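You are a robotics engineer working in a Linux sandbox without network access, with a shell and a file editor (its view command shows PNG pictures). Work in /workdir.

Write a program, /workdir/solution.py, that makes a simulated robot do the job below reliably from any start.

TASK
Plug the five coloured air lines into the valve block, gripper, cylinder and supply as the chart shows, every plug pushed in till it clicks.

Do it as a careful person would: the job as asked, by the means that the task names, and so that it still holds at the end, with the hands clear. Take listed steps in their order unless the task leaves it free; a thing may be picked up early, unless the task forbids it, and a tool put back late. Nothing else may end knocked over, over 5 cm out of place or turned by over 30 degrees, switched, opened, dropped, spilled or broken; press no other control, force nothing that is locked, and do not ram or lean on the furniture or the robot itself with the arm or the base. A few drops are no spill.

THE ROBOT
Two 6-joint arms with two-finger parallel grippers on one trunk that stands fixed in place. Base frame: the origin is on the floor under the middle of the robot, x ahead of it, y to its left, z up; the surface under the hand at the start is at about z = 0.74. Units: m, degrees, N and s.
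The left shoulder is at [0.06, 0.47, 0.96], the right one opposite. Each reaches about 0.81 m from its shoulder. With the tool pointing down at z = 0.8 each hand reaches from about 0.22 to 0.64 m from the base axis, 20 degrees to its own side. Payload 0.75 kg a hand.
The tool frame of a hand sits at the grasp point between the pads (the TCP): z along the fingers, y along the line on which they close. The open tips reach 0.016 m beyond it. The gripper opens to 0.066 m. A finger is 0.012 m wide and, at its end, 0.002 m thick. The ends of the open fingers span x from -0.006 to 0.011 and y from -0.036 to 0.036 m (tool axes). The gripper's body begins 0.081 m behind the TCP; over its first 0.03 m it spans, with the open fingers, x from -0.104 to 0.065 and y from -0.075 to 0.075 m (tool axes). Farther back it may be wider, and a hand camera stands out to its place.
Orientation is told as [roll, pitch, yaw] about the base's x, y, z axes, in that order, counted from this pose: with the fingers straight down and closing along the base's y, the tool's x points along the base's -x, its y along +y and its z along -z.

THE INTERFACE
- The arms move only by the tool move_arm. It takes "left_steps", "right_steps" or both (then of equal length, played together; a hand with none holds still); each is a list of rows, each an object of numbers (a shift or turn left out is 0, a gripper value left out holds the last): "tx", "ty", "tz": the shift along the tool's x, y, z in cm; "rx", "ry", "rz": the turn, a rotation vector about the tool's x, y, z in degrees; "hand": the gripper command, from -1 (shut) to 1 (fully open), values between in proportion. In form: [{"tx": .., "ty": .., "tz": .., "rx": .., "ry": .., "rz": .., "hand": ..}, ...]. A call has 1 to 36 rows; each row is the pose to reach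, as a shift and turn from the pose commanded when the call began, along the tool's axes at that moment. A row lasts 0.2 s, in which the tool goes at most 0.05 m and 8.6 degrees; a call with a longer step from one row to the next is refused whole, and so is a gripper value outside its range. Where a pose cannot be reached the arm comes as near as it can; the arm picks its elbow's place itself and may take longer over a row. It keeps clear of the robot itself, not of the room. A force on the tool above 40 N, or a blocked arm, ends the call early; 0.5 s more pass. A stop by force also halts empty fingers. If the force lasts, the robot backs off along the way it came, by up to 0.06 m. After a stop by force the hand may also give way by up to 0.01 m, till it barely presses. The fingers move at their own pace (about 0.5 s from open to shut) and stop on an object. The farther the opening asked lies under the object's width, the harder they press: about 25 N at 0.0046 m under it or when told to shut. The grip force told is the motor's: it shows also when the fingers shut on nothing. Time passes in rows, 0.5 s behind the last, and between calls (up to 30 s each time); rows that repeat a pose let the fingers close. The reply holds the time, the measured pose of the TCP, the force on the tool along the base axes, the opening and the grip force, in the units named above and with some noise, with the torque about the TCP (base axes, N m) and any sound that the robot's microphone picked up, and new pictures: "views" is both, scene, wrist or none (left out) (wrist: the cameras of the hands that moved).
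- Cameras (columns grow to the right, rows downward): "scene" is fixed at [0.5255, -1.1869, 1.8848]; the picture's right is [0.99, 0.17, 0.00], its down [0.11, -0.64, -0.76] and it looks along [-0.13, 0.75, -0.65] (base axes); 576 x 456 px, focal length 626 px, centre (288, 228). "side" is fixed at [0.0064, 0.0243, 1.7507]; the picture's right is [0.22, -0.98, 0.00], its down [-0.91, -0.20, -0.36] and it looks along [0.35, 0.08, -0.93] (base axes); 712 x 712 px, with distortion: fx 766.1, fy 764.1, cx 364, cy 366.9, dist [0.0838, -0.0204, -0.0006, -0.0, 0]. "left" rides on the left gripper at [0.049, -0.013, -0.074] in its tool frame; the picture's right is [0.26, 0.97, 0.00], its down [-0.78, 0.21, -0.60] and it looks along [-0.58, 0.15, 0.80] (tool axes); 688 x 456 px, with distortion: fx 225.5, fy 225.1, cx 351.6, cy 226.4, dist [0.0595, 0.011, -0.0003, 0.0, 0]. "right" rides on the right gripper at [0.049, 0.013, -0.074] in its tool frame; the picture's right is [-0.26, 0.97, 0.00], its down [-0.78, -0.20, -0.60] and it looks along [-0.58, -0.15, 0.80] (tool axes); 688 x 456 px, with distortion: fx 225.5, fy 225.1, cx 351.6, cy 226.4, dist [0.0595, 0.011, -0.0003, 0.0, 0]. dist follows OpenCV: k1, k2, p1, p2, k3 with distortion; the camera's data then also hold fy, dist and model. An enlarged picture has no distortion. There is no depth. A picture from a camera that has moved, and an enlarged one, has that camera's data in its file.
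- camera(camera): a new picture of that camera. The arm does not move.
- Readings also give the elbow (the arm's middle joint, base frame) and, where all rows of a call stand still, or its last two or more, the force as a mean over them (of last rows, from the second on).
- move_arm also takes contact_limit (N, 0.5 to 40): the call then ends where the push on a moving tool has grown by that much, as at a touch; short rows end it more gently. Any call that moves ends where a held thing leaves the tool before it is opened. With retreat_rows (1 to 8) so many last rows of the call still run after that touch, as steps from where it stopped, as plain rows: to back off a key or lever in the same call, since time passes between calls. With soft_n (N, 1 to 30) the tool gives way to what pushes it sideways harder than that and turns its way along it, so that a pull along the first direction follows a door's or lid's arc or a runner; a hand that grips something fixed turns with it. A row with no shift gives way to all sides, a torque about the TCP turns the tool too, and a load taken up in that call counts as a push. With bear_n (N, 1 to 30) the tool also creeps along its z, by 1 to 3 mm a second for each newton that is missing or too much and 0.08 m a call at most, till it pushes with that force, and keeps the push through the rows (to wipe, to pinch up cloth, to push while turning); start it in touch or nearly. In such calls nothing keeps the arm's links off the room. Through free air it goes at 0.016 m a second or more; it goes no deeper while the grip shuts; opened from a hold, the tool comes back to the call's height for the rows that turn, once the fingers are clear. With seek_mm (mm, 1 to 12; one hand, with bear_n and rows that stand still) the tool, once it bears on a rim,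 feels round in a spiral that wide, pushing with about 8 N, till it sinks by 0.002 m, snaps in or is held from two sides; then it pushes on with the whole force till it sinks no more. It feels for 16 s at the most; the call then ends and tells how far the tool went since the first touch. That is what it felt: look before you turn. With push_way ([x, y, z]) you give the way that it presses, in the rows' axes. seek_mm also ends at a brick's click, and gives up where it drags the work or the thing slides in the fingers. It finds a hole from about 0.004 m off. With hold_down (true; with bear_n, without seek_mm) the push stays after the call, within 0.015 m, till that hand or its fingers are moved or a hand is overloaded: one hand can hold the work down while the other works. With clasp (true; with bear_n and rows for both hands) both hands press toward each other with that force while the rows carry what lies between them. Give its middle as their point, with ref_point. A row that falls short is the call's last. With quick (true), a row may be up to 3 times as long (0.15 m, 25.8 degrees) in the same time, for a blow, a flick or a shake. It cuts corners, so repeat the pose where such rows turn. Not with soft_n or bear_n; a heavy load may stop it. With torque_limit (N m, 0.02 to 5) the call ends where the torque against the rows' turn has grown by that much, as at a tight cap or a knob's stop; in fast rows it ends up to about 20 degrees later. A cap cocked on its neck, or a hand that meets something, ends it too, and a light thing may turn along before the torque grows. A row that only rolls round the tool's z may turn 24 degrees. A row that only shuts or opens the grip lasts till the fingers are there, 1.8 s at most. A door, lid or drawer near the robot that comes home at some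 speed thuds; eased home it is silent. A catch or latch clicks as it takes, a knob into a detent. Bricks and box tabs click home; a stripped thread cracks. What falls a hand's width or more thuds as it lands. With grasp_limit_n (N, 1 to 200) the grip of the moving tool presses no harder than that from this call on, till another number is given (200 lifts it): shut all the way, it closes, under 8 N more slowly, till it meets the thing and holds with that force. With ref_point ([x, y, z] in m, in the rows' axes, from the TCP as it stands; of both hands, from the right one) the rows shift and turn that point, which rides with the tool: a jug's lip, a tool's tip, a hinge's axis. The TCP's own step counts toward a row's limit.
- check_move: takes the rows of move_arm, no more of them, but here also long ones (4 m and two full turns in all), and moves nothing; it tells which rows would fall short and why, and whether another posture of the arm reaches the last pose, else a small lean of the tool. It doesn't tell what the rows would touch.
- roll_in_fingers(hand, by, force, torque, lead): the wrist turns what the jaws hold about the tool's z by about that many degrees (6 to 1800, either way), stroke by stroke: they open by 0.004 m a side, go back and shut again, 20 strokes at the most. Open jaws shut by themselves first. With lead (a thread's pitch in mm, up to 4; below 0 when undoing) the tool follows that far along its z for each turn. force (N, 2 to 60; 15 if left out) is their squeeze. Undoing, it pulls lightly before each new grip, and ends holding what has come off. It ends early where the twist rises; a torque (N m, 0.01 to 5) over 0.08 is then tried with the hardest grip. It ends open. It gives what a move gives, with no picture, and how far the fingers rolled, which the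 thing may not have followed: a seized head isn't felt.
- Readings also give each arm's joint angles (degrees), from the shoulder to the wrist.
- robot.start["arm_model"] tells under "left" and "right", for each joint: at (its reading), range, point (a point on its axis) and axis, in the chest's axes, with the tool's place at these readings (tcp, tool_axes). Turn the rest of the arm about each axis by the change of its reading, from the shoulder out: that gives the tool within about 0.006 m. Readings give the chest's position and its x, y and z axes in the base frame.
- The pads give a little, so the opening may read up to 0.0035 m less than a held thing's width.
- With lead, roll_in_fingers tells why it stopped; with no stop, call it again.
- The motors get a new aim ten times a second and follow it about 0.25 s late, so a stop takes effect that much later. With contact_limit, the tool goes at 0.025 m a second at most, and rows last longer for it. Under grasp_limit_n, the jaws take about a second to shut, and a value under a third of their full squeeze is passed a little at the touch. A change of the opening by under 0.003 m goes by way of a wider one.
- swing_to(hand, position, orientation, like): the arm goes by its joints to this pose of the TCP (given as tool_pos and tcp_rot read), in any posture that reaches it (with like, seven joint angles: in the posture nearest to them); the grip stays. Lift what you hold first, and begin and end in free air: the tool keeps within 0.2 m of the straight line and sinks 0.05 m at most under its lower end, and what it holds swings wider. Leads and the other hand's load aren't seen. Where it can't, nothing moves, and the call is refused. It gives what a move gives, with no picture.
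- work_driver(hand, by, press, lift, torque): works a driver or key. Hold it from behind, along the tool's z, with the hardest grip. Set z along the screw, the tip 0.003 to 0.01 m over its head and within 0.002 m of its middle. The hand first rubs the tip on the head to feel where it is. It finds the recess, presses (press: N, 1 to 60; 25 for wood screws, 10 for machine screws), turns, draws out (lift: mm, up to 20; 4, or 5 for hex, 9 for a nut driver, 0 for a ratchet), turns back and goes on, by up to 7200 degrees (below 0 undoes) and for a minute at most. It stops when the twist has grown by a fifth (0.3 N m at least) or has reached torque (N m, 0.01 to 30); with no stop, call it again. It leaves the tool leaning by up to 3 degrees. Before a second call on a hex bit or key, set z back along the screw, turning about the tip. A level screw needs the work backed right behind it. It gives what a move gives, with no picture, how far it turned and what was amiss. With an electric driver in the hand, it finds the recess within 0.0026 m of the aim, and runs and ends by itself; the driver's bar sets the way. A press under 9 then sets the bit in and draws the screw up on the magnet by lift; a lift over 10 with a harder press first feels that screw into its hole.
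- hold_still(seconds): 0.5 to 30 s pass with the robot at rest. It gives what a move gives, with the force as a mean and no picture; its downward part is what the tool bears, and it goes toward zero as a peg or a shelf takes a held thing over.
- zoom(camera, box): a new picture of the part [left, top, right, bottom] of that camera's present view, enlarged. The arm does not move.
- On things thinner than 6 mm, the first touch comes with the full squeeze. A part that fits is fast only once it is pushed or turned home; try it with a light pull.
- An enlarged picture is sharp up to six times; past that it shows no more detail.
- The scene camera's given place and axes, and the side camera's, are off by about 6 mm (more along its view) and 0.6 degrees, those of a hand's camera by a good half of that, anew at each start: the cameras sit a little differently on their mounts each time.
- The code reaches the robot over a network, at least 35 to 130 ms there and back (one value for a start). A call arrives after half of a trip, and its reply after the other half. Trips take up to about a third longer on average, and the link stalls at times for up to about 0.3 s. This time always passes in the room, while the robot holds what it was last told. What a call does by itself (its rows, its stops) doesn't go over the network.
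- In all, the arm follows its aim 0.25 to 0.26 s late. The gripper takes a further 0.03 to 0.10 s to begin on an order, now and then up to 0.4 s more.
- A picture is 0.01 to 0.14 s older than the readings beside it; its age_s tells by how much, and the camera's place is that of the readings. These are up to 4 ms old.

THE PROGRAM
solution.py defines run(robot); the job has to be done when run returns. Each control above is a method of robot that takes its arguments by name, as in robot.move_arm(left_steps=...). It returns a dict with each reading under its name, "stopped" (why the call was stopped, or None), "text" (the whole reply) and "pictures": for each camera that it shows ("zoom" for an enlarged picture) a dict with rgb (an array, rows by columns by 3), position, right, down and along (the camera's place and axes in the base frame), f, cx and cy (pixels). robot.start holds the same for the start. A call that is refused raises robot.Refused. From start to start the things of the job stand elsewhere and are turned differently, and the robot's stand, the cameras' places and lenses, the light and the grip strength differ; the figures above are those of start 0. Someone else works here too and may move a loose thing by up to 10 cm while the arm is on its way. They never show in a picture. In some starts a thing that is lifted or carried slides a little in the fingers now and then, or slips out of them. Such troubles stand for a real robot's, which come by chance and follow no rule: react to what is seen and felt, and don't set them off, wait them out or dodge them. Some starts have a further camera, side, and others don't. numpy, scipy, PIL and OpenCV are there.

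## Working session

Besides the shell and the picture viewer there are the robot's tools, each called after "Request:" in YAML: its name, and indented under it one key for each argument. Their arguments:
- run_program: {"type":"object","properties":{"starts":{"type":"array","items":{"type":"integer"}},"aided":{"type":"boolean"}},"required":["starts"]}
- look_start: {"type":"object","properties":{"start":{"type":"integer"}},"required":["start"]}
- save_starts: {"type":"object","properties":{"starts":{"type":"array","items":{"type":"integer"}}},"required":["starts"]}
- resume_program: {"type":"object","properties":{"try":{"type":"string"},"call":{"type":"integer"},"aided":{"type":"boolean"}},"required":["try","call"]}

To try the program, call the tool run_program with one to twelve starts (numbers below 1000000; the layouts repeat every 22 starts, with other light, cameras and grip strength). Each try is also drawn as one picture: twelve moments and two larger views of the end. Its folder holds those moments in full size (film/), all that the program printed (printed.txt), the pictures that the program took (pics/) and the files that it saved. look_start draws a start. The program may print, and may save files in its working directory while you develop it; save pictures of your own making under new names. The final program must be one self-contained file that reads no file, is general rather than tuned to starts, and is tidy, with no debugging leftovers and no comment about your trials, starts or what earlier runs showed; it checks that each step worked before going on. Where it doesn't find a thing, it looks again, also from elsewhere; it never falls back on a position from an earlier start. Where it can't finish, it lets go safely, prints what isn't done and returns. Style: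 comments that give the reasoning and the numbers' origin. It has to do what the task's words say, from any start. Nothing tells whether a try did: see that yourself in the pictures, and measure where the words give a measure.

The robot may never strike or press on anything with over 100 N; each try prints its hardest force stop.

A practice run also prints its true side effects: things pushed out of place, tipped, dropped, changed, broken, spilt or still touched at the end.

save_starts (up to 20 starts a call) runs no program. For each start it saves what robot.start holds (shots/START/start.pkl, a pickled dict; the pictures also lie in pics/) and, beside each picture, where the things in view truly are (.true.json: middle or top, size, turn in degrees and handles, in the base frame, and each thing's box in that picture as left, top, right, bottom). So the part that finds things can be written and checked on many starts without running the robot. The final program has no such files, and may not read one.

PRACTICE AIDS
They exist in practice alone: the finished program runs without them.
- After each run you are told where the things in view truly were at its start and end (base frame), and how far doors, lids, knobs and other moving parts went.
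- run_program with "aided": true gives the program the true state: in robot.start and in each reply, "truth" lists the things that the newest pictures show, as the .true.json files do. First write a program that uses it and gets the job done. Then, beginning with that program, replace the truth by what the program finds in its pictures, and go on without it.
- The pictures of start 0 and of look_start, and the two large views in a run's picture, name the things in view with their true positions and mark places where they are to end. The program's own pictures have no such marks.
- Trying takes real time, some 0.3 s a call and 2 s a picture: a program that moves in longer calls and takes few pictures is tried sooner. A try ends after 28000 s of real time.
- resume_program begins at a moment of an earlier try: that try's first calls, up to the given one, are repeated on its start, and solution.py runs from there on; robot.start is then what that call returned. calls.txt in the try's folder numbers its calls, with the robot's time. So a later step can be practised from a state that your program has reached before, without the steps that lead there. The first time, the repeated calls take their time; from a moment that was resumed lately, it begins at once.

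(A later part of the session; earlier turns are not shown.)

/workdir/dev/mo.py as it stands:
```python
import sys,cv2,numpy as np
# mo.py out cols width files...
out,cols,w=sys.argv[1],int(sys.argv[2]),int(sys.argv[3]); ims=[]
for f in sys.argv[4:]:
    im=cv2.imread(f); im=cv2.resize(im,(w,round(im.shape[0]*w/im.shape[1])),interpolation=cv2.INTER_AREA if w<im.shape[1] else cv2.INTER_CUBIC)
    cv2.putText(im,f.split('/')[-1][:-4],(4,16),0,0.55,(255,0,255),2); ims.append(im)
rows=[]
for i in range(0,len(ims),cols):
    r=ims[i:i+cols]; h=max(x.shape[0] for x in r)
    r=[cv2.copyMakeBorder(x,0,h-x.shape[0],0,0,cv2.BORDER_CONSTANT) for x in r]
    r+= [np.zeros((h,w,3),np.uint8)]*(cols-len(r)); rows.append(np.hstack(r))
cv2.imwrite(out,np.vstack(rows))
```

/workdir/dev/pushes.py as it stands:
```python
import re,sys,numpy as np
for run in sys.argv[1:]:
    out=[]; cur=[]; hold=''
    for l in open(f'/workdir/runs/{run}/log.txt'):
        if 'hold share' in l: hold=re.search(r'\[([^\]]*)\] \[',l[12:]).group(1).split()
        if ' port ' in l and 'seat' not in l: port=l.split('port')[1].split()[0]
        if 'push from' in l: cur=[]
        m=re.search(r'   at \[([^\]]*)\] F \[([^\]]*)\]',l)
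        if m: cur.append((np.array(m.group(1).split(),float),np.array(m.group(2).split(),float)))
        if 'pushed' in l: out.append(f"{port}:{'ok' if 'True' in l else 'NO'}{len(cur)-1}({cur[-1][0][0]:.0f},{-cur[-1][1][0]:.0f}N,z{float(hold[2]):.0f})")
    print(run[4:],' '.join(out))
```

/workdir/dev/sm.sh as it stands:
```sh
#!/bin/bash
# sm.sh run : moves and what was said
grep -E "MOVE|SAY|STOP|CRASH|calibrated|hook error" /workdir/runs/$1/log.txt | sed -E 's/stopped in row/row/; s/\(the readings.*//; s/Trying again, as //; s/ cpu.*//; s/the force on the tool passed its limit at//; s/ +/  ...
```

Request:
run_program:
  starts: [35,41,40,34,39,37]
  aided: true

```text
start 35: the program ran to its end; ended at 669 s after 510 calls; force stops 1, the hardest at 40 N; side effects: none; picture: runs/027_start35/film.png
truly, at the start (base frame, m): red air line middle [0.303, -0.065, 0.743]; red hose plug middle [0.314, 0.172, 0.747], turned -12.0 degrees; red hose plug middle [0.292, -0.302, 0.747], turned -10.0 degrees; blue air line middle [0.352, 0.124, 0.743]; blue hose plug middle [0.414, 0.353, 0.747], turned -23.0 degrees; blue hose plug middle [0.288, -0.105, 0.747], turned -104.0 degrees; yellow air line middle [0.523, -0.052, 0.743]; yellow hose plug middle [0.542, 0.184, 0.747], turned -13.0 degrees; yellow hose plug middle [0.496, -0.287, 0.747], turned -11.0 degrees; black air line middle [0.479, -0.044, 0.744]; black hose plug middle [0.411, 0.183, 0.747], turned 6.0 degrees; black hose plug middle [0.543, -0.272, 0.747], turned -5.0 degrees; green air line middle [0.487, 0.055, 0.744]; green hose plug middle [0.492, 0.292, 0.747], turned -10.0 degrees; green hose plug middle [0.469, -0.182, 0.747], turned -98.0 degrees; model finger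 middle [0.405, -0.5, 0.769], turned -90.0 degrees
truly, at the end (base frame, m): red air line middle [0.425, -0.156, 0.758]; red hose plug middle [0.539, -0.042, 0.78], turned 87.0 degrees; red hose plug middle [0.539, -0.255, 0.78], turned 35.0 degrees; blue air line middle [0.418, 0.124, 0.758]; blue hose plug middle [0.539, 0.168, 0.779], turned -16.0 degrees; blue hose plug middle [0.539, 0.084, 0.779], turned 133.0 degrees; yellow air line middle [0.439, 0.139, 0.759]; yellow hose plug middle [0.539, 0.29, 0.78], turned -89.0 degrees; yellow hose plug middle [0.539, 0.0, 0.779], turned -93.0 degrees; black air line middle [0.423, -0.164, 0.758]; black hose plug middle [0.539, -0.084, 0.78], turned -51.0 degrees; black hose plug middle [0.539, -0.195, 0.78], turned 173.0 degrees; green air line middle [0.428, 0.1, 0.755]; green hose plug middle [0.539, 0.212, 0.78], turned 33.0 degrees; green hose plug middle [0.539, 0.042, 0.779], turned -92.0 degrees; model forearm middle [0.491, -0.594, 0.922], turned to 120.0 degrees (shut 0.0, open 120.0)
truly, parts that move: model forearm turns from 0 (shut) to 120 (open) degrees: 120 at the start, 120 to 120 on the way, 120 at the end
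All ten plugs have clicked in and are seen to be home.

start 41: the program ran to its end; ended at 785 s after 570 calls; force stops 0; side effects: none; picture: runs/027_start41/film.png
truly, at the start (base frame, m): red air line middle [0.344, -0.035, 0.743]; red hose plug middle [0.363, 0.202, 0.747], turned -13.0 degrees; red hose plug middle [0.325, -0.271, 0.747], turned -13.0 degrees; blue air line middle [0.483, 0.219, 0.744]; blue hose plug middle [0.434, 0.451, 0.747], turned 5.0 degrees; blue hose plug middle [0.543, -0.011, 0.747], turned -61.0 degrees; yellow air line middle [0.504, 0.011, 0.743]; yellow hose plug middle [0.503, 0.248, 0.747], turned -80.0 degrees; yellow hose plug middle [0.491, -0.224, 0.747], turned 9.0 degrees; black air line middle [0.475, -0.062, 0.745]; black hose plug middle [0.433, 0.171, 0.747], turned -170.0 degrees; black hose plug middle [0.546, -0.286, 0.747], turned 22.0 degrees; green air line middle [0.511, 0.216, 0.743]; green hose plug middle [0.572, 0.445, 0.747], turned -18.0 degrees; green hose plug middle [0.45, -0.014, 0.747], turned -28.0 degrees; model finger middle [0.405, -0.45, 0.769], turned -90.0 degrees
truly, at the end (base frame, m): red air line middle [0.425, -0.093, 0.757]; red hose plug middle [0.539, 0.009, 0.78], turned -90.0 degrees; red hose plug middle [0.539, -0.205, 0.779], turned 167.0 degrees; blue air line middle [0.49, 0.199, 0.759]; blue hose plug middle [0.539, 0.218, 0.779], turned -88.0 degrees; blue hose plug middle [0.539, 0.134, 0.78], turned 99.0 degrees; yellow air line middle [0.439, 0.195, 0.757]; yellow hose plug middle [0.538, 0.34, 0.779], turned -2.0 degrees; yellow hose plug middle [0.539, 0.05, 0.779], turned 113.0 degrees; black air line middle [0.481, -0.043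, 0.759]; black hose plug middle [0.539, -0.033, 0.78], turned -90.0 degrees; black hose plug middle [0.539, -0.145, 0.781], turned -85.0 degrees; green air line middle [0.495, 0.196, 0.758]; green hose plug middle [0.539, 0.262, 0.78], turned -89.0 degrees; green hose plug middle [0.539, 0.092, 0.78], turned 116.0 degrees; model forearm middle [0.491, -0.544, 0.922], turned to 120.0 degrees (shut 0.0, open 120.0)
truly, parts that move: model forearm turns from 0 (shut) to 120 (open) degrees: 120 at the start, 120 to 120 on the way, 120 at the end
Trying again, as the fingers did not close on the yellow hose alone.
Trying again, as the fingers did not close on the yellow hose alone.
Trying again, as the plug slipped out.
All ten plugs have clicked in and are seen to be home.

start 40: the program ran to its end; ended at 741 s after 558 calls; force stops 0; side effects: none; picture: runs/027_start40/film.png
truly, at the start (base frame, m): red air line middle [0.321, -0.05, 0.743]; red hose plug middle [0.285, 0.185, 0.747], turned 3.0 degrees; red hose plug middle [0.359, -0.284, 0.747], turned 5.0 degrees; blue air line middle [0.33, 0.039, 0.744]; blue hose plug middle [0.353, 0.275, 0.747], turned -6.0 degrees; blue hose plug middle [0.289, -0.194, 0.747], turned -6.0 degrees; yellow air line middle [0.521, 0.118, 0.744]; yellow hose plug middle [0.559, 0.352, 0.747], turned -14.0 degrees; yellow hose plug middle [0.495, -0.118, 0.752], turned -178.0 degrees; black air line middle [0.462, 0.05, 0.744]; black hose plug middle [0.417, 0.283, 0.747], turned 2.0 degrees; black hose plug middle [0.512, -0.182, 0.747], turned 96.0 degrees; green air line middle [0.498, -0.036, 0.743]; green hose plug middle [0.544, 0.195, 0.747], turned -15.0 degrees; green hose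 plug middle [0.449, -0.268, 0.747], turned -16.0 degrees
truly, at the end (base frame, m): red air line middle [0.493, -0.081, 0.781]; red hose plug middle [0.538, -0.041, 0.78], turned 87.0 degrees; red hose plug middle [0.539, -0.254, 0.78], turned -177.0 degrees; blue air line middle [0.42, 0.141, 0.761]; blue hose plug middle [0.539, 0.168, 0.78], turned 89.0 degrees; blue hose plug middle [0.539, 0.084, 0.78], turned 91.0 degrees; yellow air line middle [0.439, 0.147, 0.756]; yellow hose plug middle [0.539, 0.29, 0.78], turned -89.0 degrees; yellow hose plug middle [0.539, 0.001, 0.78], turned -95.0 degrees; black air line middle [0.488, -0.056, 0.777]; black hose plug middle [0.537, -0.081, 0.78], turned 144.0 degrees; black hose plug middle [0.539, -0.195, 0.78], turned 98.0 degrees; green air line middle [0.431, 0.156, 0.762]; green hose plug middle [0.539, 0.212, 0.781], turned -177.0 degrees; green hose plug middle [0.539, 0.041, 0.781], turned -83.0 degrees; model forearm middle [0.491, -0.594, 0.922], turned to 120.0 degrees (shut 0.0, open 120.0)
truly, parts that move: model forearm turns from 0 (shut) to 120 (open) degrees: 120 at the start, 120 to 120 on the way, 120 at the end
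Trying again, as the fingers did not close on the green hose alone.
Trying again, as the green plug sits in the fingers so that it can't reach B.
All ten plugs have clicked in and are seen to be home.

start 34: the program ran to its end; ended at 744 s after 559 calls; force stops 0; side effects: none; picture: runs/027_start34/film.png
truly, at the start (base frame, m): red air line middle [0.297, 0.005, 0.743]; red hose plug middle [0.289, 0.242, 0.747], turned -7.0 degrees; red hose plug middle [0.305, -0.232, 0.747], turned -7.0 degrees; blue air line middle [0.358, 0.13, 0.743]; blue hose plug middle [0.372, 0.366, 0.747], turned -12.0 degrees; blue hose plug middle [0.342, -0.107, 0.747], turned -12.0 degrees; yellow air line middle [0.471, 0.181, 0.743]; yellow hose plug middle [0.497, 0.416, 0.747], turned -19.0 degrees; yellow hose plug middle [0.437, -0.053, 0.747], turned -18.0 degrees; black air line middle [0.479, -0.026, 0.744]; black hose plug middle [0.431, 0.202, 0.747], turned -66.0 degrees; black hose plug middle [0.498, -0.261, 0.747], turned 4.0 degrees; green air line middle [0.515, 0.036, 0.744]; green hose plug middle [0.544, 0.271, 0.747], turned 173.0 degrees; green hose plug middle [0.523, -0.199, 0.747], turned 9.0 degrees; model finger middle [0.405, -0.45, 0.769], turned -90.0 degrees
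truly, at the end (base frame, m): red air line middle [0.425, -0.092, 0.759]; red hose plug middle [0.539, 0.009, 0.78], turned -93.0 degrees; red hose plug middle [0.539, -0.205, 0.78], turned 43.0 degrees; blue air line middle [0.418, 0.18, 0.756]; blue hose plug middle [0.538, 0.218, 0.779], turned -7.0 degrees; blue hose plug middle [0.539, 0.134, 0.779], turned 141.0 degrees; yellow air line middle [0.441, 0.186, 0.755]; yellow hose plug middle [0.539, 0.339, 0.779], turned 45.0 degrees; yellow hose plug middle [0.539, 0.05, 0.78], turned -100.0 degrees; black air line middle [0.46, -0.034, 0.759]; black hose plug middle [0.539, -0.033, 0.78], turned -92.0 degrees; black hose plug middle [0.539, -0.145, 0.78], turned 92.0 degrees; green air line middle [0.427, 0.154, 0.762]; green hose plug middle [0.539, 0.262, 0.78], turned 90.0 degrees; green hose plug middle [0.539, 0.092, 0.779], turned 88.0 degrees; model forearm middle [0.491, -0.544, 0.922], turned to 120.0 degrees (shut 0.0, open 120.0)
truly, parts that move: model forearm turns from 0 (shut) to 120 (open) degrees: 120 at the start, 120 to 120 on the way, 120 at the end
Trying again, as the black plug sits in the fingers so that it can't reach D.
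Trying again, as the fingers did not close on the green hose alone.
All ten plugs have clicked in and are seen to be home.

start 39: the program ran to its end; ended at 985 s after 699 calls; force stops 0; side effects: none; picture: runs/027_start39/film.png
truly, at the start (base frame, m): red air line middle [0.336, -0.066, 0.743]; red hose plug middle [0.318, 0.171, 0.747], turned -4.0 degrees; red hose plug middle [0.354, -0.302, 0.747], turned -4.0 degrees; blue air line middle [0.438, 0.156, 0.743]; blue hose plug middle [0.382, 0.387, 0.747], turned 12.0 degrees; blue hose plug middle [0.491, -0.075, 0.747], turned 4.0 degrees; yellow air line middle [0.399, 0.043, 0.743]; yellow hose plug middle [0.423, 0.279, 0.747], turned -87.0 degrees; yellow hose plug middle [0.374, -0.193, 0.747], turned -12.0 degrees; black air line middle [0.527, -0.017, 0.744]; black hose plug middle [0.488, 0.21, 0.747], turned -70.0 degrees; black hose plug middle [0.516, -0.251, 0.747], turned -11.0 degrees; green air line middle [0.509, 0.104, 0.743]; green hose plug middle [0.551, 0.336, 0.747], turned -19.0 degrees; green hose plug middle [0.467, -0.129, 0.747], turned -15.0 degrees; finger tip middle [0.387, 0.515, 0.749], turned -100.0 degrees
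truly, at the end (base frame, m): red air line middle [0.464, -0.088, 0.757]; red hose plug middle [0.538, -0.041, 0.78], turned 81.0 degrees; red hose plug middle [0.538, -0.254, 0.78], turned 111.0 degrees; blue air line middle [0.434, 0.091, 0.759]; blue hose plug middle [0.539, 0.168, 0.78], turned 97.0 degrees; blue hose plug middle [0.538, 0.083, 0.781], turned -85.0 degrees; yellow air line middle [0.452, 0.116, 0.755]; yellow hose plug middle [0.538, 0.289, 0.78], turned -86.0 degrees; yellow hose plug middle [0.539, 0.0, 0.78], turned -91.0 degrees; black air line middle [0.465, -0.07, 0.766]; black hose plug middle [0.538, -0.084, 0.78], turned -95.0 degrees; black hose plug middle [0.539, -0.194, 0.78], turned -92.0 degrees; green air line middle [0.422, 0.135, 0.759]; green hose plug middle [0.539, 0.212, 0.78], turned 130.0 degrees; green hose plug middle [0.539, 0.042, 0.78], turned 30.0 degrees; model forearm middle [0.491, -0.594, 0.922], turned to 120.0 degrees (shut 0.0, open 120.0)
truly, parts that move: model forearm turns from 0 (shut) to 120 (open) degrees: 120 at the start, 120 to 120 on the way, 120 at the end
Trying again, as the fingers did not close on the green hose alone.
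Trying again, as the plug slipped out.
Trying again, as the fingers did not close on the green hose alone.
Trying again, as the blue plug sits in the fingers so that it can't reach A.
Trying again, as the blue plug sits in the fingers so that it can't reach A.
Trying again, as the blue plug sits in the fingers so that it can't reach A.
Trying again, as the blue plug sits in the fingers so that it can't reach A.
All ten plugs have clicked in and are seen to be home.

start 37: the program ran to its end; ended at 908 s after 650 calls; force stops 0; side effects: gr tip1 tipped; picture: runs/027_start37/film.png
truly, at the start (base frame, m): red air line middle [0.296, -0.003, 0.743]; red hose plug middle [0.287, 0.226, 0.747], turned -23.0 degrees; red hose plug middle [0.323, -0.233, 0.747], turned -10.0 degrees; blue air line middle [0.308, 0.149, 0.744]; blue hose plug middle [0.316, 0.385, 0.747], turned -10.0 degrees; blue hose plug middle [0.278, -0.086, 0.747], turned -100.0 degrees; yellow air line middle [0.479, 0.206, 0.744]; yellow hose plug middle [0.417, 0.435, 0.747], turned 12.0 degrees; yellow hose plug middle [0.549, -0.02, 0.747], turned -68.0 degrees; black air line middle [0.443, 0.041, 0.743]; black hose plug middle [0.441, 0.278, 0.747], turned -7.0 degrees; black hose plug middle [0.446, -0.196, 0.747], turned -7.0 degrees; green air line middle [0.533, 0.142, 0.743]; green hose plug middle [0.547, 0.378, 0.747], turned -10.0 degrees; green hose plug middle [0.517, -0.094, 0.747], turned 2.0 degrees; finger tip middle [0.387, 0.615, 0.749], turned -100.0 degrees
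truly, at the end (base frame, m): red air line middle [0.426, -0.04, 0.757]; red hose plug middle [0.539, 0.058, 0.78], turned -82.0 degrees; red hose plug middle [0.539, -0.155, 0.78], turned 133.0 degrees; blue air line middle [0.451, 0.176, 0.761]; blue hose plug middle [0.539, 0.268, 0.779], turned 9.0 degrees; blue hose plug middle [0.538, 0.184, 0.78], turned 172.0 degrees; yellow air line middle [0.443, 0.232, 0.756]; yellow hose plug middle [0.539, 0.39, 0.779], turned -13.0 degrees; yellow hose plug middle [0.539, 0.1, 0.78], turned -131.0 degrees; black air line middle [0.443, -0.076, 0.759]; black hose plug middle [0.539, 0.015, 0.78], turned 93.0 degrees; black hose plug middle [0.539, -0.095, 0.78], turned 81.0 degrees; green air line middle [0.422, 0.22, 0.757]; green hose plug middle [0.539, 0.312, 0.779], turned -30.0 degrees; green hose plug middle [0.539, 0.142, 0.78], turned 94.0 degrees; model forearm middle [0.491, -0.494, 0.922], turned to 120.0 degrees (shut 0.0, open 120.0)
truly, parts that move: model forearm turns from 0 (shut) to 120 (open) degrees: 120 at the start, 120 to 120 on the way, 120 at the end
All ten plugs have clicked in and are seen to be home.
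```

```bash
cd /workdir; for s in 37 39 40; do echo == $s; dev/sm.sh 027_start$s | sed -E 's/ t\/l.*->/ ->/' | cut -c1-100; done; python3 dev/pushes.py 027_start{34,35,37,39,40,41} | sed -E 's/\([^)]*\)//g'
```

```text
== 37
[ 35 64] calibrated [555.9 392.8 1.5] rms 0.25 [8, 8]
[ 44 78] MOVE yellow hose left [ -52.6 -288.5] -77 -> [-135. 85.]
[ 69 113] MOVE yellow hose left [-171.2 251.7] 105 -> [-90. 25.]
[ 94 151] MOVE green plug right [ -35. -484.2] -89 -> [-150. -500.]
[117 186] MOVE green hose left [ -17.4 -124. ] 80 -> [-180. -305.]
[142 223] MOVE blue plug left [-236.3 -6.1] 88 -> CLOSE
[172 264] MOVE blue plug left [-275.5 -477.7] -108 -> A
[201 305] MOVE red plug left [-266.6 -167.1] 75 -> C
[235 351] MOVE red plug right [-218.9 -660.6] -75 -> PULL
[265 389] MOVE yellow plug left [-137.1 115.7] 97 -> AIR
[292 426] MOVE yellow hose left [-122.2 -190.6] -116 -> [-210. 40.]
[317 464] MOVE blue plug left [-143.8 155. ] 56 -> CLOSE
[346 503] MOVE yellow plug left [ -96.2 -169.3] 15 -> P
[379 545] MOVE green hose left [-107.9 -306.6] -48 -> [-270. -395.]
[404 584] MOVE green hose right [-174.9 -652.6] -123 -> [-210. -500.]
[428 618] MOVE green plug left [-187.6 -282.3] -38 -> OPEN
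[458 653] MOVE green plug left [-203.1 -461.8] -100 -> B
[490 696] MOVE black hose right [-115.3 -492.3] -76 -> [-165. -395.]
[514 728] MOVE black plug right [-130.6 -461.8] -59 -> PUSH
[544 767] MOVE black hose right [-128. -386.8] 98 -> [ -75. -500.]
[571 805] MOVE black hose left [-122.2 -315.8] 96 -> [-210. -395.]
[595 839] MOVE black plug right [-143.5 -307.9] 47 -> D
[650 908] SAY All ten plugs have clicked in and are seen to be home.
== 39
[ 35 65] calibrated [550.4 294.8 1.9] rms 0.25 [7, 8]
[ 44 78] MOVE green hose left [-14.1 -41.7] 90 -> [-105. -65.]
[ 55 95] SAY the fingers did not close on the green hose alone.
[ 67 111] MOVE green hose left [ -14.8 -103.1] 76 -> [-180. -110.]
[ 79 130] STOP row 3 (left hand): the held thing left the tool; the commanded pose is now the measur
[ 79 130] SAY the plug slipped out.
[ 91 146] MOVE green hose left [-14.4 -26.4] 78 -> [-120. -65.]
[102 163] SAY the fingers did not close on the green hose alone.
[114 180] MOVE green hose left [-14.1 -56.9] -90 -> [-180. -65.]
[141 221] MOVE blue plug right [ -68.8 -363.3] -61 -> [-120. -455.]
[164 257] MOVE blue plug left [-149.6 12.4] 100 -> CLOSE
[195 298] MOVE blue plug right [-122.8 -467.9] -97 -> A
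[208 319] SAY the blue plug sits in the fingers so that it can't reach A.
[218 334] MOVE blue plug right [-102.1 -501.5] -90 -> A
[232 356] SAY the blue plug sits in the fingers so that it can't reach A.
[242 371] MOVE blue plug right [-134.5 -498.2] -90 -> A
[257 394] SAY the blue plug sits in the fingers so that it can't reach A.
[267 409] MOVE yellow plug right [-180.7 -508.4] -95 -> P
[297 450] MOVE green plug right [ -68.9 -460.1] -88 -> [-150. -410.]
[318 483] MOVE yellow plug left [-130.8 27.8] 105 -> AIR
[349 524] MOVE blue plug right [-102.6 -499.5] -85 -> A
[363 545] SAY the blue plug sits in the fingers so that it can't reach A.
[373 560] MOVE black plug right [ -27.2 -596.2] -85 -> PUSH
[404 601] MOVE black plug left [-169.7 -129.1] 112 -> D
[438 646] MOVE red plug right [-198.7 -593.8] -85 -> PULL
[470 687] MOVE red plug right [-233.1 -178.9] 100 -> C
[505 733] MOVE blue hose right [ -99. -430.7] -78 -> [-240. -320.]
[517 753] STOP row 8 (right hand): the arm was blocked; the commanded pose is now the measured one
[530 770] MOVE blue plug right [-144.9 -400.1] -45 -> A
[567 818] MOVE black plug right [ -11.9 -439.1] -51 -> PUSH
[600 860] MOVE green plug left [-84.2 26.1] 45 -> OPEN
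[632 898] MOVE green plug left [-215.2 -420.1] -115 -> B
[699 985] SAY All ten plugs have clicked in and are seen to be home.
== 40
[ 35 65] calibrated [546. 301.6 18.7] rms 0.29 [8, 8]
[ 44 79] MOVE red plug right [-194.4 -576.4] -80 -> PULL
[ 76 120] MOVE green hose left [ -20.4 -229.6] 85 -> [-240. -335.]
[ 84 132] SAY the fingers did not close on the green hose alone.
[ 96 148] MOVE green hose left [ -21.6 -246.4] 75 -> [-255. -335.]
[123 186] MOVE red plug right [-254.2 -193.5] 100 -> C
[156 227] MOVE black plug right [ -92.2 -458.5] -20 -> PUSH
[186 263] MOVE black plug left [-150.5 -99. ] 80 -> [-165. -170.]
[208 295] MOVE black plug right [-165.9 -165. ] 55 -> D
[238 331] MOVE yellow plug left [-35. -38.3] 55 -> AIR
[268 368] MOVE yellow hose left [-150.3 -280.4] -97 -> [-135. -110.]
[296 406] MOVE yellow plug left [-119.5 -227.4] -40 -> P
[330 447] MOVE green plug left [ -47.4 -157.5] 65 -> [ -90. -155.]
[351 480] MOVE blue plug left [-152.2 -67.9] 45 -> CLOSE
[384 521] MOVE blue hose left [-188.2 -303.4] -104 -> [-210. -95.]
[412 560] MOVE blue plug left [-193.8 -286.7] -45 -> A
[444 598] MOVE green plug left [ -84.6 -145.7] 73 -> OPEN
[480 642] MOVE green plug right [-105.7 -462.7] -85 -> B
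[493 661] SAY the green plug sits in the fingers so that it can't reach B.
[503 674] MOVE green plug left [-116.8 -418. ] -75 -> B
[558 741] SAY All ten plugs have clicked in and are seen to be home.
start34 AIR:ok5 P:ok7 PUSH:ok5 D:NO7 D:ok4 PULL:ok7 C:ok8 CLOSE:NO3 CLOSE:ok5 A:ok4 OPEN:ok4 B:ok4
start35 OPEN:ok3 B:ok3 P:ok9 AIR:ok6 CLOSE:ok3 A:ok4 PULL:ok5 C:ok5 PUSH:ok5 D:ok5
start37 CLOSE:ok5 A:ok4 C:ok4 PULL:ok6 AIR:ok3 CLOSE:ok4 P:ok4 OPEN:ok5 B:ok4 PUSH:ok5 D:ok6
start39 CLOSE:ok7 P:ok4 AIR:ok6 PUSH:ok5 D:ok8 PULL:ok7 C:ok6 A:ok7 PUSH:ok5 OPEN:ok6 B:ok5
start40 PULL:ok5 C:ok8 PUSH:ok5 D:ok6 AIR:ok6 P:ok6 CLOSE:ok7 A:ok5 OPEN:ok6 B:ok7
start41 A:ok5 CLOSE:ok4 D:ok5 PUSH:ok4 B:ok5 OPEN:ok5 PULL:ok5 C:ok4 AIR:ok5 P:ok4
```

```bash
cd /workdir/dev; python3 mo.py ../v/a.png 2 760 ../runs/027_start37/dbg/{044,069,094,117,142,265,292,317,346,379,404,428}_scene.jpg
```

```text
(no output)
```

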